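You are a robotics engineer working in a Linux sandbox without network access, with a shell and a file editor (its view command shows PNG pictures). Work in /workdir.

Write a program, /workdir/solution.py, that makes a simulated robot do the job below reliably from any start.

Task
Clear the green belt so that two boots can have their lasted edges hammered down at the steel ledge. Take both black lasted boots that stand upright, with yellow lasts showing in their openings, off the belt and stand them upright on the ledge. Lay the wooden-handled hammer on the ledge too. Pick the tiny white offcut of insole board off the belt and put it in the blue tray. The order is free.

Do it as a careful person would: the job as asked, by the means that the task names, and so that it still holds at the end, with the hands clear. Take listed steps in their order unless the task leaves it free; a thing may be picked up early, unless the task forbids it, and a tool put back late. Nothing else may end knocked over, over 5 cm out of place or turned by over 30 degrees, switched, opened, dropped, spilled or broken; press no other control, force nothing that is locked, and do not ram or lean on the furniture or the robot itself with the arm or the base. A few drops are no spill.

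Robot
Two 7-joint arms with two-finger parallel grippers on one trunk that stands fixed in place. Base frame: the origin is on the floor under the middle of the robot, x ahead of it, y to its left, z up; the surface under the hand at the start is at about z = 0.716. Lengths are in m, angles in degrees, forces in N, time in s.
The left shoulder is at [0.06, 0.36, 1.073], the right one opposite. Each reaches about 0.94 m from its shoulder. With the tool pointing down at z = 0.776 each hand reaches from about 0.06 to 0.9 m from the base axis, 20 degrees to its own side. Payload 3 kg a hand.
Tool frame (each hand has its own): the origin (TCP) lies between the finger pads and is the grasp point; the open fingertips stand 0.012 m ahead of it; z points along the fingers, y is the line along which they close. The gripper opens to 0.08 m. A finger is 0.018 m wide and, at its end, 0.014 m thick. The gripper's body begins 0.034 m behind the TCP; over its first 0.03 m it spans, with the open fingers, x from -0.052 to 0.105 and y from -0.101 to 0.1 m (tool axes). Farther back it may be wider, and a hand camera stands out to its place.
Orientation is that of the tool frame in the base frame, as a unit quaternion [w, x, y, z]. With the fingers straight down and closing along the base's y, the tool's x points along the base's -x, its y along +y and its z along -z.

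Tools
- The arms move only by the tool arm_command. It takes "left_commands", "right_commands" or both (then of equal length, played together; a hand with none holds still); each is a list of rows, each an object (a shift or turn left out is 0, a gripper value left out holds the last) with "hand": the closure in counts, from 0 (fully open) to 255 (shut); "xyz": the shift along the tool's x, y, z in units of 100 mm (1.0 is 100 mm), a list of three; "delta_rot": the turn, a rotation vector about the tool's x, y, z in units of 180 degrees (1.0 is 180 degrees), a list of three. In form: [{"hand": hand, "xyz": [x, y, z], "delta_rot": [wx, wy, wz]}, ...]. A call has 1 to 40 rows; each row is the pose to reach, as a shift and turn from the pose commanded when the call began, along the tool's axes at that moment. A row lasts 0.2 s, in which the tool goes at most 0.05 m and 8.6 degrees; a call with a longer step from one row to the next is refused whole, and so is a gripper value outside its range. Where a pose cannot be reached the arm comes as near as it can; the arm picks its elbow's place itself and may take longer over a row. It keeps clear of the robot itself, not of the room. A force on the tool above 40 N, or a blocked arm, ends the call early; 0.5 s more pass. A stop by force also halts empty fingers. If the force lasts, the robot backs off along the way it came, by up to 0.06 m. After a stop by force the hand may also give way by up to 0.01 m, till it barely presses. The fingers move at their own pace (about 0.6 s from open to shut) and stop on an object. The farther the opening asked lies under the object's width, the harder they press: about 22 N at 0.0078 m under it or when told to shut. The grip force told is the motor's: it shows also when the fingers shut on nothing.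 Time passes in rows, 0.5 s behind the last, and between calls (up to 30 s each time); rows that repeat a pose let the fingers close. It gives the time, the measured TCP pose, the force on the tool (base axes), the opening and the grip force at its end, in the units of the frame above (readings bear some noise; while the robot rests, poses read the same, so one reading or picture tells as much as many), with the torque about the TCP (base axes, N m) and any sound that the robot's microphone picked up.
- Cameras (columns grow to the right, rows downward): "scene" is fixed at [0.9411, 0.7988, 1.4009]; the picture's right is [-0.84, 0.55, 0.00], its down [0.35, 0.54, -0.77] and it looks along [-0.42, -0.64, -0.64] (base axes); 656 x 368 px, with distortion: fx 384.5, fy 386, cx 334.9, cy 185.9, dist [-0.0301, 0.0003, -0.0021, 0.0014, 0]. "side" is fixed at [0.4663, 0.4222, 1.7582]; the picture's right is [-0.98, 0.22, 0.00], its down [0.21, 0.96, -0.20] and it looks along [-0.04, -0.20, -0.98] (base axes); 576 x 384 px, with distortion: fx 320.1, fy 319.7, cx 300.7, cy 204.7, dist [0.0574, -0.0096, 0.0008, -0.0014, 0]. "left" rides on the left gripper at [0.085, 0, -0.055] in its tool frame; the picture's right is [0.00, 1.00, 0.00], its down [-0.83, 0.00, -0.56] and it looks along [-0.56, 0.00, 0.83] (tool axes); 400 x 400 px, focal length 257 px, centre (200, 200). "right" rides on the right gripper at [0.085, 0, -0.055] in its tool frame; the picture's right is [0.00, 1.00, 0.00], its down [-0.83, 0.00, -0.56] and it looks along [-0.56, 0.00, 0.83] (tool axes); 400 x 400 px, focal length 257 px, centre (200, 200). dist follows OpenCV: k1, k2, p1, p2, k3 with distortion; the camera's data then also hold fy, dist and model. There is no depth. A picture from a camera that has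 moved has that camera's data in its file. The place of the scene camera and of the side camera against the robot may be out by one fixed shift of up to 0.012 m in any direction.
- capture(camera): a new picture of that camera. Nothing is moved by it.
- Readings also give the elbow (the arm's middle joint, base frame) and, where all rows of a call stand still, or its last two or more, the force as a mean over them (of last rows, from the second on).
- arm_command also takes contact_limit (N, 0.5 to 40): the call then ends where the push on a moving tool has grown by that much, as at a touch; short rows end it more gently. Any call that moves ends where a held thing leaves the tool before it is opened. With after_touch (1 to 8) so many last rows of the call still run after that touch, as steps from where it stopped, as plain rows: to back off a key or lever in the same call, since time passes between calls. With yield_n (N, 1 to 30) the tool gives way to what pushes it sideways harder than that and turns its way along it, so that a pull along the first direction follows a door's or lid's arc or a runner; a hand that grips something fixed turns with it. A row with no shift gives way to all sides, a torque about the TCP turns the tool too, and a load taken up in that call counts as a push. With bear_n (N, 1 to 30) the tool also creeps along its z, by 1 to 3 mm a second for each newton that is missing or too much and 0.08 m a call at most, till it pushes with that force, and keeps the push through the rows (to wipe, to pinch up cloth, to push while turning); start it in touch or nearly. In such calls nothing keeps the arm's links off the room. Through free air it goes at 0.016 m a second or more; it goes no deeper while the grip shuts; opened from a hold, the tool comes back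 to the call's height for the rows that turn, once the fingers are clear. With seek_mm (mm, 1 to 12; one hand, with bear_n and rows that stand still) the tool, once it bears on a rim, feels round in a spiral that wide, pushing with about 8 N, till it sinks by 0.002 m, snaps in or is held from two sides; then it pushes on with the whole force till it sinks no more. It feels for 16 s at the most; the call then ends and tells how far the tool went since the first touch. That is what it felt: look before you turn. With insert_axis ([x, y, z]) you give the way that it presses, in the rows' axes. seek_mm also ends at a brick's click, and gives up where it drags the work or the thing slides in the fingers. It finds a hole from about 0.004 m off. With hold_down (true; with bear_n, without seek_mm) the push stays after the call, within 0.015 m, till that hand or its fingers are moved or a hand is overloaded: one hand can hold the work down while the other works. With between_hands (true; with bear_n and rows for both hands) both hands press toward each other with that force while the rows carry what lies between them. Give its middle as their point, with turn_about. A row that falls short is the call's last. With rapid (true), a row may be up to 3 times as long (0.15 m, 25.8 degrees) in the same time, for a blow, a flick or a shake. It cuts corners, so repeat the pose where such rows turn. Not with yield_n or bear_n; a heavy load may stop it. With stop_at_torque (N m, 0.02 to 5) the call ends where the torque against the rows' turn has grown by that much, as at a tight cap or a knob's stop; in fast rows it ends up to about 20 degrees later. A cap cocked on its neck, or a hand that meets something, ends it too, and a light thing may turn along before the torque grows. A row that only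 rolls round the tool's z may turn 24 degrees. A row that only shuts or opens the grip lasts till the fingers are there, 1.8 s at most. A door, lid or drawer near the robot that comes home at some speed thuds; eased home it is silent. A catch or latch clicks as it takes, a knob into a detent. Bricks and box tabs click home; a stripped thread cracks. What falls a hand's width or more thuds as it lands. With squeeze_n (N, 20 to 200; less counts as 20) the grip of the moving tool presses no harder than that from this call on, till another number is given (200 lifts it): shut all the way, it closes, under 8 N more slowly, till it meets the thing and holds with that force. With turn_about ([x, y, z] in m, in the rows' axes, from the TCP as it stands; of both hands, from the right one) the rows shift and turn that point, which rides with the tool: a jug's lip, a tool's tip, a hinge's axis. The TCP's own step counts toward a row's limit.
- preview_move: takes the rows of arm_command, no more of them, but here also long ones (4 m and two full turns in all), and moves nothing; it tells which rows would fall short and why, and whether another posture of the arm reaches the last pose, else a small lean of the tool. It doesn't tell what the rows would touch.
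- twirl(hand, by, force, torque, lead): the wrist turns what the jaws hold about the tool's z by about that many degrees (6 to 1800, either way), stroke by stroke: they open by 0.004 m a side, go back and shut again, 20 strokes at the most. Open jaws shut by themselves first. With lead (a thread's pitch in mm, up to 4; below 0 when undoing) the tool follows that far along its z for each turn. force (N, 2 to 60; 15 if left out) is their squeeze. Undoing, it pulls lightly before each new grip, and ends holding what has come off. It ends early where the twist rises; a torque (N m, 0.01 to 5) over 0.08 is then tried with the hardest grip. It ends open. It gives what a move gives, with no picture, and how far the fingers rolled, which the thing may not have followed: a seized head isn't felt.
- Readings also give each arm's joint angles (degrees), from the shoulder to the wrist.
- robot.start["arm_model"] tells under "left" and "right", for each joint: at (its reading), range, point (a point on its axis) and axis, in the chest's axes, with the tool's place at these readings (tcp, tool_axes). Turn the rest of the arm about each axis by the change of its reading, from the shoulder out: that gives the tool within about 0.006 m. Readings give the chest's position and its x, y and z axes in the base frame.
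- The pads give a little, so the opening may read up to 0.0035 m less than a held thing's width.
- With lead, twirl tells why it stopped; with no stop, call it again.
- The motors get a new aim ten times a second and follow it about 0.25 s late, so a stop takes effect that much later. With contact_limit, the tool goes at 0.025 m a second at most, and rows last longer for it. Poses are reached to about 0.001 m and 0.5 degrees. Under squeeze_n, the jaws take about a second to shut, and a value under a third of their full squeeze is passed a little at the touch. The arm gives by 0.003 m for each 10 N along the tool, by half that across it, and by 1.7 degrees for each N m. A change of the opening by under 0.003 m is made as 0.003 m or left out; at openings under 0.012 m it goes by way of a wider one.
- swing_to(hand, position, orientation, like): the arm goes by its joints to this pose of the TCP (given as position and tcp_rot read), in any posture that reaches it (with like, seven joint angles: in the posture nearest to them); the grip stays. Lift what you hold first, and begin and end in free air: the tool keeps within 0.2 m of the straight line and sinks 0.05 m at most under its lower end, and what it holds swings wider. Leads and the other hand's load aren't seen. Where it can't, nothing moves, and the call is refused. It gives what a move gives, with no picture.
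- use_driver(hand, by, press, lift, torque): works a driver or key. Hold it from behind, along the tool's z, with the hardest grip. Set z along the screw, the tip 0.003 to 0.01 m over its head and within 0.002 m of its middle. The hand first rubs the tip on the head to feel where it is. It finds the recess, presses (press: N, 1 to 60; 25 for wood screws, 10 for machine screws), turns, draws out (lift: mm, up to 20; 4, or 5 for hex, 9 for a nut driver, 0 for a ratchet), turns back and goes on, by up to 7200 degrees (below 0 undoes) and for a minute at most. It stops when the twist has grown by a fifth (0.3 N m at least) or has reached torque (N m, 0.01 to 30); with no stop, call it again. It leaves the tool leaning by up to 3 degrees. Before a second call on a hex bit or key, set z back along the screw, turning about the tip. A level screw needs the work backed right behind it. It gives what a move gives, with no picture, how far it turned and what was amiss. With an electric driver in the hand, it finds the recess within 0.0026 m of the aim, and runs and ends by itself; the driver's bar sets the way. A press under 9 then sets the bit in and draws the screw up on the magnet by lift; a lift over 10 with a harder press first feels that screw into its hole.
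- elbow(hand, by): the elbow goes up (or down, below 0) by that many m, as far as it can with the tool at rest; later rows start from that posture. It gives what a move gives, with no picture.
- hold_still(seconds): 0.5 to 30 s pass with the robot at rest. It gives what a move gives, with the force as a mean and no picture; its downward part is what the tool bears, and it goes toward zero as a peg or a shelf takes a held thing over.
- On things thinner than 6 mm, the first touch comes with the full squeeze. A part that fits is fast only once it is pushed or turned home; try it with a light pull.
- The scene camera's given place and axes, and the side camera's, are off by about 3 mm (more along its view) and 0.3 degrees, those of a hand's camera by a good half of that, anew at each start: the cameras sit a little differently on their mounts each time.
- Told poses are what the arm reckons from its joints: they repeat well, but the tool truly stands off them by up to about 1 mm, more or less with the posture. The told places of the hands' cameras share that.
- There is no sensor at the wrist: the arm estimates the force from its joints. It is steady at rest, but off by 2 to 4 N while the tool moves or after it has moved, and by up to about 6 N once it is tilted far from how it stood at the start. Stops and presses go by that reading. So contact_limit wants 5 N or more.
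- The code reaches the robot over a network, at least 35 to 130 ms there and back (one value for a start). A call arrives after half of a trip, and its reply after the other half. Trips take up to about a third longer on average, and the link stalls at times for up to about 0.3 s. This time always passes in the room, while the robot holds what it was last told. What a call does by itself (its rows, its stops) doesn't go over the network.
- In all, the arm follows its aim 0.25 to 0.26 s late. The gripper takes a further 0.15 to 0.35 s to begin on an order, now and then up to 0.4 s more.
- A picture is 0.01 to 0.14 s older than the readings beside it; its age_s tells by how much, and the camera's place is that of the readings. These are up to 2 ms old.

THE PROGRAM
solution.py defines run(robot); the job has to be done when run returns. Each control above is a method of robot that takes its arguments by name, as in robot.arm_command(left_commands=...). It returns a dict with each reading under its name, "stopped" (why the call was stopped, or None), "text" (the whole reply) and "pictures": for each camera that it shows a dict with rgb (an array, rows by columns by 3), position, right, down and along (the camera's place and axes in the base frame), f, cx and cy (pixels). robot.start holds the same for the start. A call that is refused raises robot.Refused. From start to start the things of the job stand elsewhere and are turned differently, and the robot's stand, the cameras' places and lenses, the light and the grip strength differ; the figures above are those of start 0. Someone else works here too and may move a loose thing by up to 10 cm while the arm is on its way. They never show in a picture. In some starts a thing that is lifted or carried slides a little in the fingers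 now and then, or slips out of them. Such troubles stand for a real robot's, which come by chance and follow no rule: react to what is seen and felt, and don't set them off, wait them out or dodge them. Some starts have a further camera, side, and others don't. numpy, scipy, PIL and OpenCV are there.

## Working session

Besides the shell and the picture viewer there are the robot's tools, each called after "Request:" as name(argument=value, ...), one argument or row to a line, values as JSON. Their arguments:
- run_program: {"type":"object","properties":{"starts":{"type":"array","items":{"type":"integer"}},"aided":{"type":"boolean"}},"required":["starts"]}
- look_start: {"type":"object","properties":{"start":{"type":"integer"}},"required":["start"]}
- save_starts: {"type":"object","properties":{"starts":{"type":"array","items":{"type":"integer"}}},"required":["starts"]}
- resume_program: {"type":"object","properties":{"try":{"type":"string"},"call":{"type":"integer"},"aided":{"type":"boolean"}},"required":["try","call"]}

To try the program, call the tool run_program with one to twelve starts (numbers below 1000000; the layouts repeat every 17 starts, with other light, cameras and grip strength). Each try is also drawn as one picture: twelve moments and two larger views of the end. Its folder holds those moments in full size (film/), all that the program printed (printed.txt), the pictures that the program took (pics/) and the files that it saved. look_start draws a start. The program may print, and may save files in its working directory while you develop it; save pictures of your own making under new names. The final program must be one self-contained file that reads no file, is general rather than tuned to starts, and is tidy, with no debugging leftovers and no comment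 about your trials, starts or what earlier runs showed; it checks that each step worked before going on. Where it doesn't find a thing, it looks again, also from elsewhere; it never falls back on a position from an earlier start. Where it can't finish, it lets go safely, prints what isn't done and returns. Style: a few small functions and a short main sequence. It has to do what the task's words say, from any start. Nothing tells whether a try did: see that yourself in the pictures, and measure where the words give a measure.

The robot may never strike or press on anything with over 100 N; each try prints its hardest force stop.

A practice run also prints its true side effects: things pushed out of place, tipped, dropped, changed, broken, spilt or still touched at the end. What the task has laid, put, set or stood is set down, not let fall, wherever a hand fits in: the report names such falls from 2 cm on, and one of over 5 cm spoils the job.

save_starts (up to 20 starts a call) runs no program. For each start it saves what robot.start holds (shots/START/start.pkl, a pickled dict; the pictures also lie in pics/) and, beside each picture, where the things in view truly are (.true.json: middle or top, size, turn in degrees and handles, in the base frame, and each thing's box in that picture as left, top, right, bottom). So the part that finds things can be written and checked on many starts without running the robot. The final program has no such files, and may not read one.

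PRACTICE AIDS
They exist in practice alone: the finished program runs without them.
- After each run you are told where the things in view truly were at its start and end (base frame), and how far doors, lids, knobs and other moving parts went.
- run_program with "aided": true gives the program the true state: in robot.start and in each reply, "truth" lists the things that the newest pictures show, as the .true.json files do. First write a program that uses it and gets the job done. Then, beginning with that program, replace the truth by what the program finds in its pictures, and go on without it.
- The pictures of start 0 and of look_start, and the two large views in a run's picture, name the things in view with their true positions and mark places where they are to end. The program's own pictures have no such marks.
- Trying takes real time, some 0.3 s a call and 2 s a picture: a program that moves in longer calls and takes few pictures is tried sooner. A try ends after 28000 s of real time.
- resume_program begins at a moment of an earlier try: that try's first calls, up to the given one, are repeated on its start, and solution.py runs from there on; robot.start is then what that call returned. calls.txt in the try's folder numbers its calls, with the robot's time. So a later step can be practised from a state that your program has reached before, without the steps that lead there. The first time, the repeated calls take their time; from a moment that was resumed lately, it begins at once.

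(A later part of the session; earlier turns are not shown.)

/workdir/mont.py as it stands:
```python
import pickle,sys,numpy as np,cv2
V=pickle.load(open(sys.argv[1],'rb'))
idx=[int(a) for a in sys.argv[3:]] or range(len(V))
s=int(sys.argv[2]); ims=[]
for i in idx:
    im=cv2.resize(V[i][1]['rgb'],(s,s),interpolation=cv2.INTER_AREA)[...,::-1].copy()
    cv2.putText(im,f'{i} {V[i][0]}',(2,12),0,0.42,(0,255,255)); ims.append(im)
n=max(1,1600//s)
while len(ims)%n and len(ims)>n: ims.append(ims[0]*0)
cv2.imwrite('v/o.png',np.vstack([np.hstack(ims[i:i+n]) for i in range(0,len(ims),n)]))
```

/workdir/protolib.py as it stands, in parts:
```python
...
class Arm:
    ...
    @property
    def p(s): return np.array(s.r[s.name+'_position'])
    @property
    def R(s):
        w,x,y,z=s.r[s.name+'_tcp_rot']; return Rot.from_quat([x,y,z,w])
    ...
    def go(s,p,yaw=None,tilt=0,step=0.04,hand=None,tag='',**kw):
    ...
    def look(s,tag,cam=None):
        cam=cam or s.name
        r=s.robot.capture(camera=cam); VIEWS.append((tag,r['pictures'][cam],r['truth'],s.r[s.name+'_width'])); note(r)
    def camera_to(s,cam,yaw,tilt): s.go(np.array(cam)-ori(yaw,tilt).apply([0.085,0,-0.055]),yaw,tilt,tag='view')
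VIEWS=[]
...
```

Request:
run_program(
  starts=[17,19,20,22,23,24,27,28,29,30,31,33],
  aided=true,
)

```text
start 17: the program ran to its end; ended at 7 s after 8 calls; force stops 0; side effects: none; picture: runs/007_start17/film.png
truly, at the start (base frame, m): insole offcut middle [0.769, 0.194, 0.717], turned -152.0 degrees; scrap tray middle [0.415, 0.109, 0.737], turned 90.0 degrees; shoe hammer middle [0.717, -0.022, 0.729], turned 105.0 degrees; steel ledge top [0.407, 0.15, 0.72], turned 0.0 degrees; lasted boot middle [0.613, 0.288, 0.779], turned 162.0 degrees; lasted boot middle [0.578, 0.507, 0.779], turned 101.0 degrees; line lamp switch middle [0.117, 0.536, 1.2], turned to 12.0 degrees (shut -12.0, open 12.0); lasting pincers middle [0.354, -0.086, 0.728], turned -97.0 degrees; green pincer handle middle [0.33, -0.076, 0.728], turned to 12.9 degrees (shut 0.0, open 32.0); flask cap middle [0.252, 0.522, 0.636], turned 0.0 degrees
truly, at the end (base frame, m): insole offcut middle [0.769, 0.194, 0.717], turned -152.0 degrees; scrap tray middle [0.415, 0.109, 0.737], turned 90.0 degrees; shoe hammer middle [0.717, -0.022, 0.729], turned 105.0 degrees; steel ledge top [0.407, 0.15, 0.72], turned 0.0 degrees; lasted boot middle [0.613, 0.288, 0.779], turned 162.0 degrees; lasted boot middle [0.578, 0.507, 0.779], turned 101.0 degrees
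truly, parts that move: line lamp switch turns from -12 (shut) to 12 (open) degrees: 12 at the start, 12 to 12 on the way, 12 at the end; green pincer handle turns from 0 (shut) to 32 (open) degrees: 12.9 at the start, 12.9 to 12.9 on the way, 12.9 at the end; outer heel margin of the first open boot turns from 0 (shut) to 125 (open) degrees: 72 at the start, 72 to 72 on the way, 72 at the end

start 19: the program ran to its end; ended at 8 s after 8 calls; force stops 0; side effects: none; picture: runs/007_start19/film.png
truly, at the start (base frame, m): insole offcut middle [0.757, 0.102, 0.717], turned 122.0 degrees; scrap tray middle [0.344, 0.287, 0.737], turned -119.0 degrees; shoe hammer middle [0.76, -0.016, 0.729], turned -176.0 degrees; steel ledge top [0.357, 0.15, 0.72], turned 0.0 degrees; lasted boot middle [0.545, 0.225, 0.779], turned -99.0 degrees; lasted boot middle [0.639, 0.454, 0.779], turned 23.0 degrees; lasting pincers middle [0.304, -0.086, 0.728], turned -97.0 degrees; green pincer handle middle [0.28, -0.076, 0.728], turned to 12.9 degrees (shut 0.0, open 32.0); outer heel margin of the first open boot middle [0.296, -0.33, 0.79], turned to 72.0 degrees (shut 0.0, open 125.0); half-lasted boot middle [0.38, -0.381, 0.755], turned -89.0 degrees; outer ball margin of the first open boot middle [0.297, -0.403, 0.799], turned to 72.0 degrees (shut 0.0, open 125.0)
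truly, at the end (base frame, m): insole offcut middle [0.757, 0.102, 0.717], turned 122.0 degrees; scrap tray middle [0.344, 0.287, 0.737], turned -119.0 degrees; shoe hammer middle [0.76, -0.016, 0.729], turned -176.0 degrees; steel ledge top [0.357, 0.15, 0.72], turned 0.0 degrees; lasted boot middle [0.545, 0.225, 0.779], turned -99.0 degrees; lasted boot middle [0.639, 0.454, 0.779], turned 23.0 degrees
truly, parts that move: green pincer handle turns from 0 (shut) to 32 (open) degrees: 12.9 at the start, 12.9 to 12.9 on the way, 12.9 at the end; outer heel margin of the first open boot turns from 0 (shut) to 125 (open) degrees: 72 at the start, 72 to 72 on the way, 72 at the end; outer ball margin of the first open boot turns from 0 (shut) to 125 (open) degrees: 72 at the start, 72 to 72 on the way, 72 at the end

start 20: the program ran to its end; ended at 8 s after 8 calls; force stops 0; side effects: none; picture: runs/007_start20/film.png
truly, at the start (base frame, m): insole offcut middle [0.73, 0.104, 0.717], turned 48.0 degrees; scrap tray middle [0.33, 0.176, 0.739], turned -46.0 degrees; shoe hammer middle [0.631, -0.036, 0.729], turned 28.0 degrees; steel ledge top [0.357, 0.15, 0.72], turned 0.0 degrees; lasted boot middle [0.579, 0.218, 0.779], turned -25.0 degrees; lasted boot middle [0.57, 0.436, 0.779], turned 34.0 degrees; lasting pincers middle [0.304, -0.086, 0.728], turned -97.0 degrees; green pincer handle middle [0.28, -0.076, 0.728], turned to 12.9 degrees (shut 0.0, open 32.0); outer heel margin of the first open boot middle [0.296, -0.33, 0.79], turned to 72.0 degrees (shut 0.0, open 125.0); half-lasted boot middle [0.38, -0.381, 0.755], turned -89.0 degrees
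truly, at the end (base frame, m): insole offcut middle [0.73, 0.104, 0.717], turned 48.0 degrees; scrap tray middle [0.33, 0.176, 0.739], turned -46.0 degrees; shoe hammer middle [0.631, -0.036, 0.729], turned 28.0 degrees; steel ledge top [0.357, 0.15, 0.72], turned 0.0 degrees; lasted boot middle [0.579, 0.218, 0.779], turned -25.0 degrees; lasted boot middle [0.57, 0.436, 0.779], turned 34.0 degrees
truly, parts that move: green pincer handle turns from 0 (shut) to 32 (open) degrees: 12.9 at the start, 12.9 to 12.9 on the way, 12.9 at the end; outer heel margin of the first open boot turns from 0 (shut) to 125 (open) degrees: 72 at the start, 72 to 72 on the way, 72 at the end

start 22: the program ran to its end; ended at 9 s after 8 calls; force stops 0; side effects: none; picture: runs/007_start22/film.png
truly, at the start (base frame, m): insole offcut middle [0.498, 0.081, 0.717], turned -76.0 degrees; scrap tray middle [0.339, 0.166, 0.739], turned 122.0 degrees; shoe hammer middle [0.729, -0.097, 0.729], turned 123.0 degrees; steel ledge top [0.357, 0.15, 0.72], turned 0.0 degrees; lasted boot middle [0.577, 0.28, 0.779], turned -169.0 degrees; lasted boot middle [0.632, 0.47, 0.779], turned 29.0 degrees; flask cap middle [0.202, 0.522, 0.636], turned 0.0 degrees; lasting pincers middle [0.304, -0.086, 0.728], turned -97.0 degrees; line lamp switch middle [0.067, 0.536, 1.2], turned to 12.0 degrees (shut -12.0, open 12.0); mobile phone middle [0.36, 0.83, 0.724], turned 100.0 degrees
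truly, at the end (base frame, m): insole offcut middle [0.498, 0.081, 0.717], turned -76.0 degrees; scrap tray middle [0.339, 0.166, 0.739], turned 122.0 degrees; shoe hammer middle [0.729, -0.097, 0.729], turned 123.0 degrees; steel ledge top [0.357, 0.15, 0.72], turned 0.0 degrees; lasted boot middle [0.577, 0.28, 0.779], turned -169.0 degrees; lasted boot middle [0.632, 0.47, 0.779], turned 29.0 degrees
truly, parts that move: line lamp switch turns from -12 (shut) to 12 (open) degrees: 12 at the start, 12 to 12 on the way, 12 at the end; green pincer handle turns from 0 (shut) to 32 (open) degrees: 12.9 at the start, 12.9 to 12.9 on the way, 12.9 at the end

start 23: the program ran to its end; ended at 7 s after 8 calls; force stops 0; side effects: none; picture: runs/007_start23/film.png
truly, at the start (base frame, m): insole offcut middle [0.619, 0.09, 0.717], turned -118.0 degrees; scrap tray middle [0.371, 0.203, 0.739], turned 101.0 degrees; shoe hammer middle [0.719, -0.008, 0.729], turned 85.0 degrees; steel ledge top [0.407, 0.15, 0.72], turned 0.0 degrees; lasted boot middle [0.704, 0.235, 0.779], turned -45.0 degrees; lasted boot middle [0.598, 0.477, 0.779], turned 54.0 degrees; lasting pincers middle [0.354, -0.086, 0.728], turned -97.0 degrees; green pincer handle middle [0.33, -0.076, 0.728], turned to 12.9 degrees (shut 0.0, open 32.0); outer heel margin of the first open boot middle [0.346, -0.33, 0.79], turned to 72.0 degrees (shut 0.0, open 125.0); half-lasted boot middle [0.43, -0.381, 0.755], turned -89.0 degrees; line lamp switch middle [0.117, 0.536, 1.2], turned to 12.0 degrees (shut -12.0, open 12.0); outer ball margin of the first open boot middle [0.347, -0.403, 0.799], turned to 72.0 degrees (shut 0.0, open 125.0)
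truly, at the end (base frame, m): insole offcut middle [0.619, 0.09, 0.717], turned -118.0 degrees; scrap tray middle [0.371, 0.203, 0.739], turned 101.0 degrees; shoe hammer middle [0.719, -0.008, 0.729], turned 85.0 degrees; steel ledge top [0.407, 0.15, 0.72], turned 0.0 degrees; lasted boot middle [0.704, 0.235, 0.779], turned -45.0 degrees; lasted boot middle [0.598, 0.477, 0.779], turned 54.0 degrees
truly, parts that move: green pincer handle turns from 0 (shut) to 32 (open) degrees: 12.9 at the start, 12.9 to 12.9 on the way, 12.9 at the end; outer heel margin of the first open boot turns from 0 (shut) to 125 (open) degrees: 72 at the start, 72 to 72 on the way, 72 at the end; line lamp switch turns from -12 (shut) to 12 (open) degrees: 12 at the start, 12 to 12 on the way, 12 at the end; outer ball margin of the first open boot turns from 0 (shut) to 125 (open) degrees: 72 at the start, 72 to 72 on the way, 72 at the end

start 24: the program ran to its end; ended at 8 s after 8 calls; force stops 0; side effects: none; picture: runs/007_start24/film.png
truly, at the start (base frame, m): insole offcut middle [0.525, 0.138, 0.717], turned -78.0 degrees; scrap tray middle [0.373, 0.217, 0.737], turned 141.0 degrees; shoe hammer middle [0.73, 0.015, 0.729], turned -171.0 degrees; steel ledge top [0.357, 0.2, 0.72], turned 0.0 degrees; lasted boot middle [0.664, 0.361, 0.779], turned 10.0 degrees; lasted boot middle [0.594, 0.548, 0.779], turned 134.0 degrees; lasting pincers middle [0.304, -0.036, 0.728], turned -97.0 degrees; green pincer handle middle [0.28, -0.026, 0.728], turned to 12.9 degrees (shut 0.0, open 32.0); outer heel margin of the first open boot middle [0.296, -0.28, 0.79], turned to 72.0 degrees (shut 0.0, open 125.0); half-lasted boot middle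 [0.38, -0.331, 0.755], turned -89.0 degrees; line lamp switch middle [0.067, 0.586, 1.2], turned to 12.0 degrees (shut -12.0, open 12.0); inner heel margin of the first open boot middle [0.291, -0.285, 0.73], turned to 72.0 degrees (shut 0.0, open 125.0)
truly, at the end (base frame, m): insole offcut middle [0.525, 0.138, 0.717], turned -78.0 degrees; scrap tray middle [0.373, 0.217, 0.737], turned 141.0 degrees; shoe hammer middle [0.73, 0.015, 0.729], turned -171.0 degrees; steel ledge top [0.357, 0.2, 0.72], turned 0.0 degrees; lasted boot middle [0.664, 0.361, 0.779], turned 10.0 degrees; lasted boot middle [0.594, 0.548, 0.779], turned 134.0 degrees
truly, parts that move: green pincer handle turns from 0 (shut) to 32 (open) degrees: 12.9 at the start, 12.9 to 12.9 on the way, 12.9 at the end; outer heel margin of the first open boot turns from 0 (shut) to 125 (open) degrees: 72 at the start, 72 to 72 on the way, 72 at the end; line lamp switch turns from -12 (shut) to 12 (open) degrees: 12 at the start, 12 to 12 on the way, 12 at the end; inner heel margin of the first open boot turns from 0 (shut) to 125 (open) degrees: 72 at the start, 72 to 72 on the way, 72 at the end

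start 27: the program ran to its end; ended at 8 s after 8 calls; force stops 0; side effects: none; picture: runs/007_start27/film.png
truly, at the start (base frame, m): insole offcut middle [0.727, 0.137, 0.717], turned 40.0 degrees; scrap tray middle [0.354, 0.214, 0.739], turned -89.0 degrees; shoe hammer middle [0.617, -0.115, 0.729], turned 46.0 degrees; steel ledge top [0.407, 0.15, 0.72], turned 0.0 degrees; lasted boot middle [0.61, 0.202, 0.779], turned 76.0 degrees; lasted boot middle [0.634, 0.459, 0.779], turned 154.0 degrees
truly, at the end (base frame, m): insole offcut middle [0.727, 0.137, 0.717], turned 40.0 degrees; scrap tray middle [0.354, 0.214, 0.739], turned -89.0 degrees; shoe hammer middle [0.617, -0.115, 0.729], turned 46.0 degrees; steel ledge top [0.407, 0.15, 0.72], turned 0.0 degrees; lasted boot middle [0.61, 0.202, 0.779], turned 76.0 degrees; lasted boot middle [0.634, 0.459, 0.779], turned 154.0 degrees
truly, parts that move: green pincer handle turns from 0 (shut) to 32 (open) degrees: 12.9 at the start, 12.9 to 12.9 on the way, 12.9 at the end; outer heel margin of the first open boot turns from 0 (shut) to 125 (open) degrees: 72 at the start, 72 to 72 on the way, 72 at the end

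start 28: the program ran to its end; ended at 8 s after 8 calls; force stops 0; side effects: none; picture: runs/007_start28/film.png
truly, at the start (base frame, m): insole offcut middle [0.676, -0.063, 0.717], turned -86.0 degrees; scrap tray middle [0.365, 0.109, 0.737], turned 90.0 degrees; shoe hammer middle [0.797, 0.085, 0.729], turned -174.0 degrees; steel ledge top [0.357, 0.15, 0.72], turned 0.0 degrees; lasted boot middle [0.717, 0.302, 0.779], turned 4.0 degrees; lasted boot middle [0.561, 0.535, 0.779], turned 36.0 degrees; flask cap middle [0.202, 0.522, 0.636], turned 0.0 degrees
truly, at the end (base frame, m): insole offcut middle [0.676, -0.063, 0.717], turned -86.0 degrees; scrap tray middle [0.365, 0.109, 0.737], turned 90.0 degrees; shoe hammer middle [0.797, 0.085, 0.729], turned -174.0 degrees; steel ledge top [0.357, 0.15, 0.72], turned 0.0 degrees; lasted boot middle [0.717, 0.302, 0.779], turned 4.0 degrees; lasted boot middle [0.561, 0.535, 0.779], turned 36.0 degrees
truly, parts that move: green pincer handle turns from 0 (shut) to 32 (open) degrees: 12.9 at the start, 12.9 to 12.9 on the way, 12.9 at the end

start 29: the program ran to its end; ended at 8 s after 8 calls; force stops 0; side effects: none; picture: runs/007_start29/film.png
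truly, at the start (base frame, m): insole offcut middle [0.608, 0.127, 0.717], turned -32.0 degrees; scrap tray middle [0.307, 0.276, 0.737], turned 0.0 degrees; shoe hammer middle [0.657, 0.008, 0.729], turned -176.0 degrees; steel ledge top [0.357, 0.15, 0.72], turned 0.0 degrees; lasted boot middle [0.555, 0.274, 0.78], turned -143.0 degrees; lasted boot middle [0.568, 0.506, 0.779], turned -57.0 degrees; line lamp switch middle [0.067, 0.536, 1.2], turned to 12.0 degrees (shut -12.0, open 12.0); lasting pincers middle [0.304, -0.086, 0.728], turned -97.0 degrees; flask cap middle [0.202, 0.522, 0.636], turned 0.0 degrees; green pincer handle middle [0.28, -0.076, 0.728], turned to 12.9 degrees (shut 0.0, open 32.0)
truly, at the end (base frame, m): insole offcut middle [0.608, 0.127, 0.717], turned -32.0 degrees; scrap tray middle [0.307, 0.276, 0.737], turned 0.0 degrees; shoe hammer middle [0.657, 0.008, 0.729], turned -176.0 degrees; steel ledge top [0.357, 0.15, 0.72], turned 0.0 degrees; lasted boot middle [0.555, 0.274, 0.78], turned -143.0 degrees; lasted boot middle [0.568, 0.506, 0.779], turned -57.0 degrees
truly, parts that move: line lamp switch turns from -12 (shut) to 12 (open) degrees: 12 at the start, 12 to 12 on the way, 12 at the end; green pincer handle turns from 0 (shut) to 32 (open) degrees: 12.9 at the start, 12.9 to 12.9 on the way, 12.9 at the end

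start 30: the program ran to its end; ended at 8 s after 8 calls; force stops 0; side effects: none; picture: runs/007_start30/film.png
truly, at the start (base frame, m): insole offcut middle [0.748, 0.244, 0.717], turned -152.0 degrees; scrap tray middle [0.305, 0.294, 0.738], turned -86.0 degrees; shoe hammer middle [0.646, -0.059, 0.729], turned 134.0 degrees; steel ledge top [0.357, 0.15, 0.72], turned 0.0 degrees; lasted boot middle [0.56, 0.277, 0.779], turned 109.0 degrees; lasted boot middle [0.604, 0.504, 0.779], turned -22.0 degrees; lasting pincers middle [0.304, -0.086, 0.728], turned -97.0 degrees; green pincer handle middle [0.28, -0.076, 0.728], turned to 12.9 degrees (shut 0.0, open 32.0); line lamp switch middle [0.067, 0.536, 1.2], turned to 12.0 degrees (shut -12.0, open 12.0)
truly, at the end (base frame, m): insole offcut middle [0.748, 0.244, 0.717], turned -152.0 degrees; scrap tray middle [0.305, 0.294, 0.738], turned -86.0 degrees; shoe hammer middle [0.646, -0.059, 0.729], turned 134.0 degrees; steel ledge top [0.357, 0.15, 0.72], turned 0.0 degrees; lasted boot middle [0.56, 0.277, 0.779], turned 109.0 degrees; lasted boot middle [0.604, 0.504, 0.779], turned -22.0 degrees
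truly, parts that move: green pincer handle turns from 0 (shut) to 32 (open) degrees: 12.9 at the start, 12.9 to 12.9 on the way, 12.9 at the end; line lamp switch turns from -12 (shut) to 12 (open) degrees: 12 at the start, 12 to 12 on the way, 12 at the end

start 31: the program ran to its end; ended at 7 s after 8 calls; force stops 0; side effects: none; picture: runs/007_start31/film.png
truly, at the start (base frame, m): insole offcut middle [0.58, 0.0, 0.717], turned -32.0 degrees; scrap tray middle [0.338, 0.229, 0.739], turned -44.0 degrees; shoe hammer middle [0.758, 0.12, 0.729], turned -175.0 degrees; steel ledge top [0.357, 0.2, 0.72], turned 0.0 degrees; lasted boot middle [0.554, 0.331, 0.779], turned -88.0 degrees; lasted boot middle [0.543, 0.607, 0.779], turned 123.0 degrees; lasting pincers middle [0.304, -0.036, 0.728], turned -97.0 degrees; green pincer handle middle [0.28, -0.026, 0.728], turned to 12.9 degrees (shut 0.0, open 32.0); line lamp switch middle [0.067, 0.586, 1.2], turned to 12.0 degrees (shut -12.0, open 12.0); outer heel margin of the first open boot middle [0.296, -0.28, 0.79], turned to 72.0 degrees (shut 0.0, open 125.0)
truly, at the end (base frame, m): insole offcut middle [0.58, 0.0, 0.717], turned -32.0 degrees; scrap tray middle [0.338, 0.229, 0.739], turned -44.0 degrees; shoe hammer middle [0.758, 0.12, 0.729], turned -175.0 degrees; steel ledge top [0.357, 0.2, 0.72], turned 0.0 degrees; lasted boot middle [0.554, 0.331, 0.779], turned -88.0 degrees; lasted boot middle [0.543, 0.607, 0.779], turned 123.0 degrees
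truly, parts that move: green pincer handle turns from 0 (shut) to 32 (open) degrees: 12.9 at the start, 12.9 to 12.9 on the way, 12.9 at the end; line lamp switch turns from -12 (shut) to 12 (open) degrees: 12 at the start, 12 to 12 on the way, 12 at the end; outer heel margin of the first open boot turns from 0 (shut) to 125 (open) degrees: 72 at the start, 72 to 72 on the way, 72 at the end

start 33: the program ran to its end; ended at 9 s after 8 calls; force stops 0; side effects: none; picture: runs/007_start33/film.png
truly, at the start (base frame, m): insole offcut middle [0.687, -0.074, 0.717], turned 94.0 degrees; scrap tray middle [0.437, 0.273, 0.737], turned 15.0 degrees; shoe hammer middle [0.794, 0.092, 0.729], turned -172.0 degrees; steel ledge top [0.407, 0.15, 0.72], turned 0.0 degrees; lasted boot middle [0.678, 0.258, 0.779], turned 12.0 degrees; lasted boot middle [0.645, 0.557, 0.779], turned 103.0 degrees; lasting pincers middle [0.354, -0.086, 0.728], turned -97.0 degrees; green pincer handle middle [0.33, -0.076, 0.728], turned to 12.9 degrees (shut 0.0, open 32.0); outer heel margin of the first open boot middle [0.346, -0.33, 0.79], turned to 72.0 degrees (shut 0.0, open 125.0); half-lasted boot middle [0.43, -0.381, 0.755], turned -89.0 degrees
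truly, at the end (base frame, m): insole offcut middle [0.687, -0.074, 0.717], turned 94.0 degrees; scrap tray middle [0.437, 0.273, 0.737], turned 15.0 degrees; shoe hammer middle [0.794, 0.092, 0.729], turned -172.0 degrees; steel ledge top [0.407, 0.15, 0.72], turned 0.0 degrees; lasted boot middle [0.678, 0.258, 0.779], turned 12.0 degrees; lasted boot middle [0.645, 0.557, 0.779], turned 103.0 degrees
truly, parts that move: green pincer handle turns from 0 (shut) to 32 (open) degrees: 12.9 at the start, 12.9 to 12.9 on the way, 12.9 at the end; outer heel margin of the first open boot turns from 0 (shut) to 125 (open) degrees: 72 at the start, 72 to 72 on the way, 72 at the end
```

```bash
cd /workdir; cat protolib.py > solution.py; cat >> solution.py <<'E'
def run(robot):
    L=Arm(robot,'left');R=Arm(robot,'right')
    info=L.info; L.info=lambda tag='':None; R.info=L.info
    # pictures of the posts from two sides
    R.go([0.45,-0.3,1.05])
    for cam,yaw,tilt in [([0.62,0.62,1.15],-178,-35),([0.6,0.3,1.15],-200,-35),([0.5,0.8,1.15],-150,-35)]:
        L.camera_to(cam,yaw,tilt); L.look('post')
    pickle.dump(VIEWS,open('post.pkl','wb'))
    L.go([0.55,0.45,1.0],0)
    for x in (0.45,0.38):
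        L.go([0.55,0.45,1.0],0); L.go([x,0.55,1.0],0); L.go([x,0.55,0.87],0)
        for y in np.arange(0.58,0.9,0.03):
            L.go([x,y,0.87],step=0.005); 
            print(x,round(y,2),L.r['left_joint angles'][:4],L.r['left_elbow'])
            if L.r['stopped']: break
        L.go([x,0.55,0.87],0)
E
```

```text
(no output)
```

Request:
run_program(
  starts=[27],
  aided=true,
)

```text
start 27: the program ran to its end; ended at 77 s after 39 calls; force stops 0; side effects: none; picture: runs/008_start27/film.png
truly, at the start (base frame, m): insole offcut middle [0.727, 0.137, 0.717], turned 40.0 degrees; scrap tray middle [0.354, 0.214, 0.739], turned -89.0 degrees; shoe hammer middle [0.617, -0.115, 0.729], turned 46.0 degrees; steel ledge top [0.407, 0.15, 0.72], turned 0.0 degrees; lasted boot middle [0.61, 0.202, 0.779], turned 76.0 degrees; lasted boot middle [0.634, 0.459, 0.779], turned 154.0 degrees
truly, at the end (base frame, m): insole offcut middle [0.727, 0.137, 0.717], turned 40.0 degrees; scrap tray middle [0.354, 0.214, 0.739], turned -89.0 degrees; shoe hammer middle [0.617, -0.115, 0.729], turned 46.0 degrees; steel ledge top [0.407, 0.15, 0.72], turned 0.0 degrees; lasted boot middle [0.61, 0.202, 0.779], turned 76.0 degrees; lasted boot middle [0.634, 0.459, 0.779], turned 154.0 degrees; flask cap middle [0.252, 0.522, 0.636], turned 0.0 degrees; outer heel margin of the first open boot middle [0.346, -0.33, 0.79], turned to 72.0 degrees (shut 0.0, open 125.0); outer ball margin of the first open boot middle [0.347, -0.403, 0.799], turned to 72.0 degrees (shut 0.0, open 125.0); half-lasted boot middle [0.43, -0.381, 0.755], turned -89.0 degrees; mobile phone middle [0.41, 0.83, 0.724], turned 100.0 degrees; inner heel margin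 of the first open boot middle [0.341, -0.335, 0.73], turned to 72.0 degrees (shut 0.0, open 125.0); vacuum flask middle [0.252, 0.522, 0.549], turned 0.0 degrees; lasting pincers middle [0.354, -0.086, 0.728], turned -97.0 degrees; green pincer handle middle [0.33, -0.076, 0.728], turned to 12.9 degrees (shut 0.0, open 32.0)
truly, parts that move: outer heel margin of the first open boot turns from 0 (shut) to 125 (open) degrees: 72 at the start, 72 to 72 on the way, 72 at the end; outer ball margin of the first open boot turns from 0 (shut) to 125 (open) degrees: 72 at the start, 72 to 72 on the way, 72 at the end; inner heel margin of the first open boot turns from 0 (shut) to 125 (open) degrees: 72 at the start, 72 to 72 on the way, 72 at the end; green pincer handle turns from 0 (shut) to 32 (open) degrees: 12.9 at the start, 12.9 to 12.9 on the way, 12.9 at the end; line lamp switch turns from -12 (shut) to 12 (open) degrees: 12 at the start, 12 to 12 on the way, 12 at the end
0.45 0.58 [-8.5, 5.4, -20.3, 147.6] [0.161, 0.404, 1.3799]
0.45 0.61 [-10.7, 7.8, -21.2, 144.3] [0.1709, 0.411, 1.3761]
0.45 0.64 [-13.2, 10.0, -21.6, 141.5] [0.1798, 0.4191, 1.371]
0.45 0.67 [-12.4, 12.8, -25.1, 138.0] [0.192, 0.425, 1.3649]
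0.45 0.7 [-15.0, 15.6, -25.1, 133.7] [0.203, 0.435, 1.3568]
0.45 0.73 [-17.9, 18.5, -24.9, 129.5] [0.2121, 0.4459, 1.349]
0.45 0.76 [-20.9, 21.3, -24.5, 125.4] [0.22, 0.4579, 1.3398]
0.45 0.79 [-23.9, 24.3, -24.1, 120.4] [0.228, 0.471, 1.33]
0.45 0.82 [-26.2, 27.6, -24.0, 115.4] [0.2361, 0.4839, 1.3181]
0.45 0.85 [-29.7, 30.9, -23.2, 109.7] [0.2409, 0.5012, 1.3051]
  STOP stopped in row 5 (left hand): the arm was blocked (forearm on something outside); the commanded pose
0.45 0.88 [-26.4, 33.8, -27.9, 106.3] [0.2539, 0.5001, 1.2949]
0.38 0.58 [2.2, -3.6, -37.8, 158.5] [0.1068, 0.4091, 1.392]
0.38 0.61 [1.4, -0.6, -39.6, 155.2] [0.1212, 0.4111, 1.3899]
0.38 0.64 [-0.2, 2.9, -40.2, 151.7] [0.1379, 0.414, 1.385]
0.38 0.67 [-2.7, 6.4, -40.0, 148.0] [0.1559, 0.4181, 1.3801]
0.38 0.7 [-5.9, 9.9, -39.2, 143.8] [0.172, 0.4238, 1.3728]
0.38 0.73 [-9.5, 13.7, -38.0, 139.1] [0.1883, 0.4332, 1.365]
0.38 0.76 [-11.1, 17.4, -38.8, 134.7] [0.2029, 0.4409, 1.355]
0.38 0.79 [-14.9, 20.9, -37.5, 129.5] [0.2149, 0.453, 1.345]
0.38 0.82 [-18.6, 24.4, -36.2, 124.4] [0.2259, 0.4669, 1.3331]
0.38 0.85 [-22.1, 27.8, -35.2, 119.0] [0.234, 0.482, 1.3211]
0.38 0.88 [-25.8, 31.5, -34.1, 113.0] [0.2409, 0.499, 1.3069]
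```

```bash
cd /workdir; d=$(ls -d runs/* | tail -1); python3 mont.py $d/post.pkl 400; head -5 $d/printed.txt
```

```text
0.45 0.58 [-8.5, 5.4, -20.3, 147.6] [0.161, 0.404, 1.3799]
0.45 0.61 [-10.7, 7.8, -21.2, 144.3] [0.1709, 0.411, 1.3761]
0.45 0.64 [-13.2, 10.0, -21.6, 141.5] [0.1798, 0.4191, 1.371]
0.45 0.67 [-12.4, 12.8, -25.1, 138.0] [0.192, 0.425, 1.3649]
0.45 0.7 [-15.0, 15.6, -25.1, 133.7] [0.203, 0.435, 1.3568]
```

View /workdir/v/o.png

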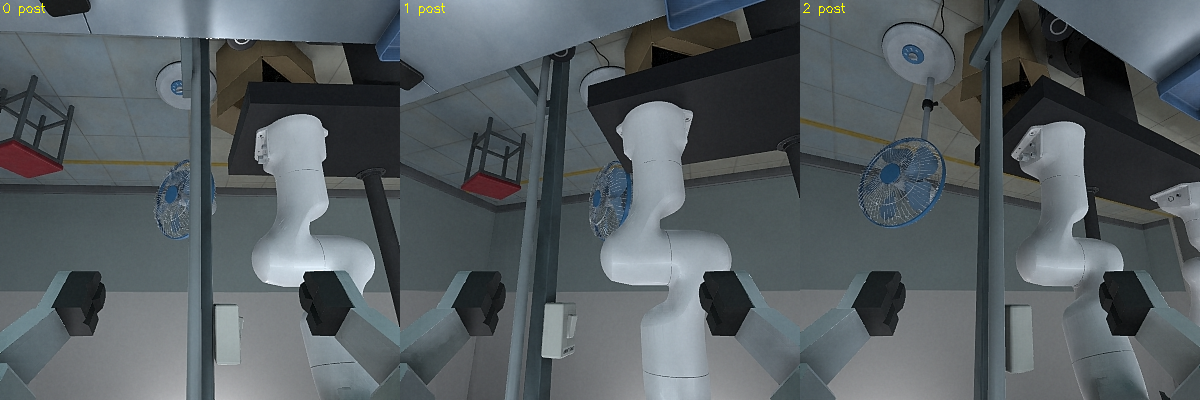

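```bash
cd /workdir; mkdir -p src; cat > src/a_shapes.py <<'E'
"""Clear the belt: stand both boots and lay the hammer on the ledge, put the offcut in the tray.

Things are found by fitting their silhouettes to the pictures of the hand cameras.
The pose of a thing is (x, y, z, yaw), with z at its underside; the pose of a tool is
(x, y, z, yaw, pitch). Lengths are in m and angles in degrees, in the base frame.
"""
from dataclasses import dataclass
from itertools import product

import cv2
import numpy as np
from scipy import ndimage
from scipy.spatial.transform import Rotation

BELT_Z, LEDGE_Z, LEDGE_WIDTH = 0.716, 0.720, 0.22
BELT_COLOUR = np.array([43.0, 93.0, 92.0])
CELL = 0.004
XS, YS = np.arange(0.16, 1.12, CELL), np.arange(-0.64, 1.0, CELL)
CAMERA_AT = np.array([0.085, 0.0, -0.055])


# ---------------------------------------------------------------- shapes

def loft(*rings):
    """Convex pieces between level ovals, each given as (back, front, half width, height) in mm."""
    a = np.linspace(0, 2 * np.pi, 16, endpoint=False)
    ovals = [np.c_[(back + front + (front - back) * np.cos(a)) / 2, half * np.sin(a), np.full(16, z)]
             for back, front, half, z in rings]
    return [np.vstack(pair) / 1000 for pair in zip(ovals, ovals[1:])]


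def box(xs, ys, zs):
    """One convex piece, from its bounds in mm."""
    return [np.array(list(product(xs, ys, zs))) / 1000]


BOOT = {"leather": loft((-112, -12, 32, 2), (-114, 20, 32, 15), (-108, 10, 29, 51), (-99, -10, 25, 93),
                        (-108, -1, 19, 112))
        + loft((-56, 113, 36, 0), (-20, 113, 41, 17), (-45, 95, 36, 33), (-60, 10, 28, 55))
        + box((-111, -104), (-5, 5), (105, 124))}
HAMMERS = [{"wood": box((-111, -10), (-12, 12), (6, 18)) + box((-10, 85), (-10, 10), (9, 21)),
            "steel": box((86, 110), (-50 * side, 35 * side), (6, 28))
            + box((78, 98), (35 * side, 66 * side), (10, 24))} for side in (1, -1)]
OFFCUT = {"board": box((-18, 18), (-5, 5), (0, 3))}
TRAY = {"blue": box((-80, 80), (-55, 55), (0, 6))
        + [piece for s in (1, -1) for piece in box((-83, 83), (55 * s, 60 * s), (4, 35))
           + box((80 * s, 85 * s), (-58, 58), (4, 35))]}


def wrap(angle):
    return (angle + 180) % 360 - 180


def put(points, poses):
    """Points (n, 3) of a thing in the base frame, for one pose or for many."""
    poses = np.asarray(poses, float)[..., None, :]
    c, s = np.cos(np.radians(poses[..., 3])), np.sin(np.radians(poses[..., 3]))
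    x, y, z = np.asarray(points, float).T
    return np.stack(np.broadcast_arrays(c * x - s * y, s * x + c * y, z), -1) + poses[..., :3]


def tool_points(points, poses):
    """Points (n, 3) of the tool frame in the base frame; yaw and pitch 0 is fingers down."""
    poses = np.asarray(poses, float)[..., None, :]
    c, s = np.cos(np.radians(poses[..., 4])), np.sin(np.radians(poses[..., 4]))
    cy, sy = np.cos(np.radians(poses[..., 3])), np.sin(np.radians(poses[..., 3]))
    x, y, z = np.asarray(points, float).T
    ahead = -c * x - s * z
    return np.stack([cy * ahead - sy * y, sy * ahead + cy * y, s * x - c * z], -1) + poses[..., :3]


def fill(image, corners, value):
    """Fill the convex hull of corners, given as (column, row)."""
    cv2.fillConvexPoly(image, cv2.convexHull(np.round(corners * 16).astype(np.int32)), value, shift=4)


E
cat > src/b_seeing.py <<'E'
# ---------------------------------------------------------------- seeing

def balanced(rgb):
    """The picture, smoothed and scaled so that the belt has its usual colour."""
    image = cv2.GaussianBlur(rgb.astype(np.float32), (0, 0), 0.7)
    r, g, b = image.transpose(2, 0, 1)
    belt = image[(g > 1.55 * r) & (g > 0.88 * b) & (g > 35)]
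    return image * (BELT_COLOUR / np.median(belt, axis=0)).astype(np.float32) if len(belt) > 3000 else image


def colour_masks(image):
    r, g, b = image.transpose(2, 0, 1)
    green = cv2.GaussianBlur(g - (r + b) / 2, (0, 0), 0.7) > 0.13 * g + 1.5
    warm = (g > 1.15 * b + 3) & (r > 0.68 * g)
    yellow, wood = warm & (g > 1.02 * r), (r > 1.05 * g + 2) & (r > 1.25 * b + 4)
    blue = (b > 1.2 * g + 4) & (b > 1.55 * r + 10) & (b > 60)
    belt = green & ~warm
    dark = (np.maximum(g, b) < 75) & ~belt & ~blue & ~wood
    return {"belt": belt, "yellow": yellow, "wood": wood, "blue": blue, "leather": dark | yellow,
            "steel": ~belt & ~wood}


class View:
    """A picture of a hand camera, with masks for the colours that matter."""

    def __init__(self, picture, tool_pose, opening):
        self.position = np.array(picture["position"])
        self.axes = np.array([picture["right"], picture["down"], picture["along"]])
        self.focal, self.centre = picture["f"], np.array([picture["cx"], picture["cy"]]) - 0.5
        self.image = balanced(picture["rgb"])
        self.masks = colour_masks(self.image)
        fingers = np.zeros(self.image.shape[:2], np.uint8)
        inner = 500 * opening - 2
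        for s in (1, -1):
            pad = box((-12, 12), (s * inner, s * (inner + 20)), (-12, 15))
            stem = box((-14, 14), (s * (inner + 3), s * (inner + 36)), (-45, -5))
            fill(fingers, self.pixels(tool_points(pad[0], tool_pose)), 1)
            fill(fingers, self.pixels(tool_points(np.vstack([pad[0][1::2] - [0, 0, 0.012], stem[0]]), tool_pose)), 1)
        self.open = fingers == 0

    def pixels(self, points):
        local = (points - self.position) @ self.axes.T
        return self.centre + self.focal * local[..., :2] / np.maximum(local[..., 2:], 0.005)

    def ground(self, pixels, z):
        """Where the rays through these pixels come down to height z."""
        rays = np.c_[(pixels - self.centre) / self.focal, np.ones(len(pixels))] @ self.axes
        return self.position + rays * ((z - self.position[2]) / np.minimum(rays[:, 2], -0.01))[:, None]

    def from_above(self, image, z, xs=XS, ys=YS):
        """An image of this view as a map of the plane at height z; 0 where it is not seen."""
        uv = self.pixels(np.stack(np.meshgrid(xs, ys, z, indexing="ij"), -1)[:, :, 0]).astype(np.float32)
        return cv2.remap(image.astype(np.float32), uv[..., 0], uv[..., 1], cv2.INTER_LINEAR)

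    def blobs(self, colour, z, least):
        """The patches of a colour, each as points at height z."""
        labels, count = ndimage.label(ndimage.binary_closing(self.masks[colour] & self.open, iterations=2))
        patches = (np.argwhere(labels == n + 1)[:, ::-1] for n in range(count))
        return [self.ground(patch, z) for patch in patches if len(patch) >= least]

    def overlap(self, pieces, pose, colour):
        """How many pixels the pieces cover in the open view, and how many of these have the colour."""
        corners = [self.pixels(put(piece, pose)) for piece in pieces]
        every = np.vstack(corners)
        low, high = (np.clip(edge, 0, self.open.shape[::-1]).astype(int) for edge in (every.min(0), every.max(0) + 2))
        if (high <= low).any():
            return 0, 0
        cover = np.zeros((high - low)[::-1], np.uint8)
        for piece in corners:
            fill(cover, piece - low, 1)
        window = np.s_[low[1]:high[1], low[0]:high[0]]
        cover = (cover > 0) & self.open[window]
        return np.count_nonzero(cover), np.count_nonzero(cover & self.masks[colour][window])


def match(shape, pose, views):
    """Pixels of the right colour less pixels of a wrong one under the shape, and the share that is right."""
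    covered, right = np.sum([view.overlap(pieces, pose, colour)
                             for colour, pieces in shape.items() for view in views], axis=0)
    return 2 * right - covered, right / max(covered, 200)


def fit(shape, pose, views):
    """The best matching pose near the given one."""
    pose = np.array(pose, float)
    best = match(shape, pose, views)
    for step in (0.008, 0.004, 0.002, 0.001):
        for _ in range(12):
            shifts = [np.r_[put([move], [0, 0, 0, pose[3]])[0], turn] for s in (step, -step)
                      for move, turn in (((s, 0, 0), 0), ((0, s, 0), 0), ((0, 0, 0), 570 * s),
                                         ((0, s / 2, 0), 450 * s), ((0, s / 2, 0), -450 * s))]
            score, shift = max(((match(shape, pose + shift, views), shift) for shift in shifts), key=lambda m: m[0])
            if score[0] <= best[0]:
                break
            best, pose = score, pose + shift
    return pose, best


def long_axis(points):
    """Middle, direction, length and width of a patch of points."""
    middle = points.mean(axis=0)
    spread, axes = np.linalg.eigh(np.cov(points[:, :2].T))
    width, length = np.sqrt(12 * np.abs(spread))
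    return middle, np.degrees(np.arctan2(axes[1, 1], axes[0, 1])), length, width


E
cat > tl.py <<'E'
import glob,pickle,numpy as np,cv2
from scipy.spatial.transform import Rotation as Rot
def load_src():
    import types,sys
    m=types.ModuleType('sol'); sys.modules['sol']=m
    exec(''.join(open(f).read() for f in sorted(glob.glob('/workdir/src/*.py'))),m.__dict__); return m
def tool_from_cam(p):
    y=np.array(p['right']); x=-0.827*p['down']-0.562*p['along']; z=np.cross(x,y)
    yaw=np.degrees(np.arctan2(-y[0],y[1])); pitch=np.degrees(np.arcsin(x[2]))
    return np.r_[p['position']-0.085*x+0.055*z,yaw,pitch]
def mk(S,v): return S.View(v[1],tool_from_cam(v[1]),v[3])
def paint(V):
    o=np.full(V.image.shape,128,np.uint8)
    for k,c in [('belt',(0,110,0)),('leather',(0,0,0)),('yellow',(0,255,255)),('wood',(0,100,255)),('blue',(255,60,0))]: o[V.masks[k]]=c
    o[~V.open]=o[~V.open]//2+np.array([127,0,127],np.uint8); return o
def sheet(ims,n,path='v/o.png',s=None):
    if s: ims=[cv2.resize(i,None,fx=s,fy=s,interpolation=cv2.INTER_AREA) for i in ims]
    ims=list(ims)
    while len(ims)%n: ims.append(ims[0]*0)
    cv2.imwrite(path,np.vstack([np.hstack(ims[i:i+n]) for i in range(0,len(ims),n)]))
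E
python3 - <<'E'
from tl import *
S=load_src()
ims=[]
for f in sorted(glob.glob('runs/007*/survey.pkl')):
    V,T=pickle.load(open(f,'rb'))
    assert all('dist' not in v[1] for v in V)
    ims+=[paint(mk(S,V[0]))[:300],paint(mk(S,V[1]))[:300]]
V=pickle.load(open('runs/006_start1/views.pkl','rb'))
ims+=[paint(mk(S,V[i]))[100:] for i in (6,7,9,22,25,27,31,33)]
sheet(ims,8,s=0.55)
E
```

```text
(no output)
```

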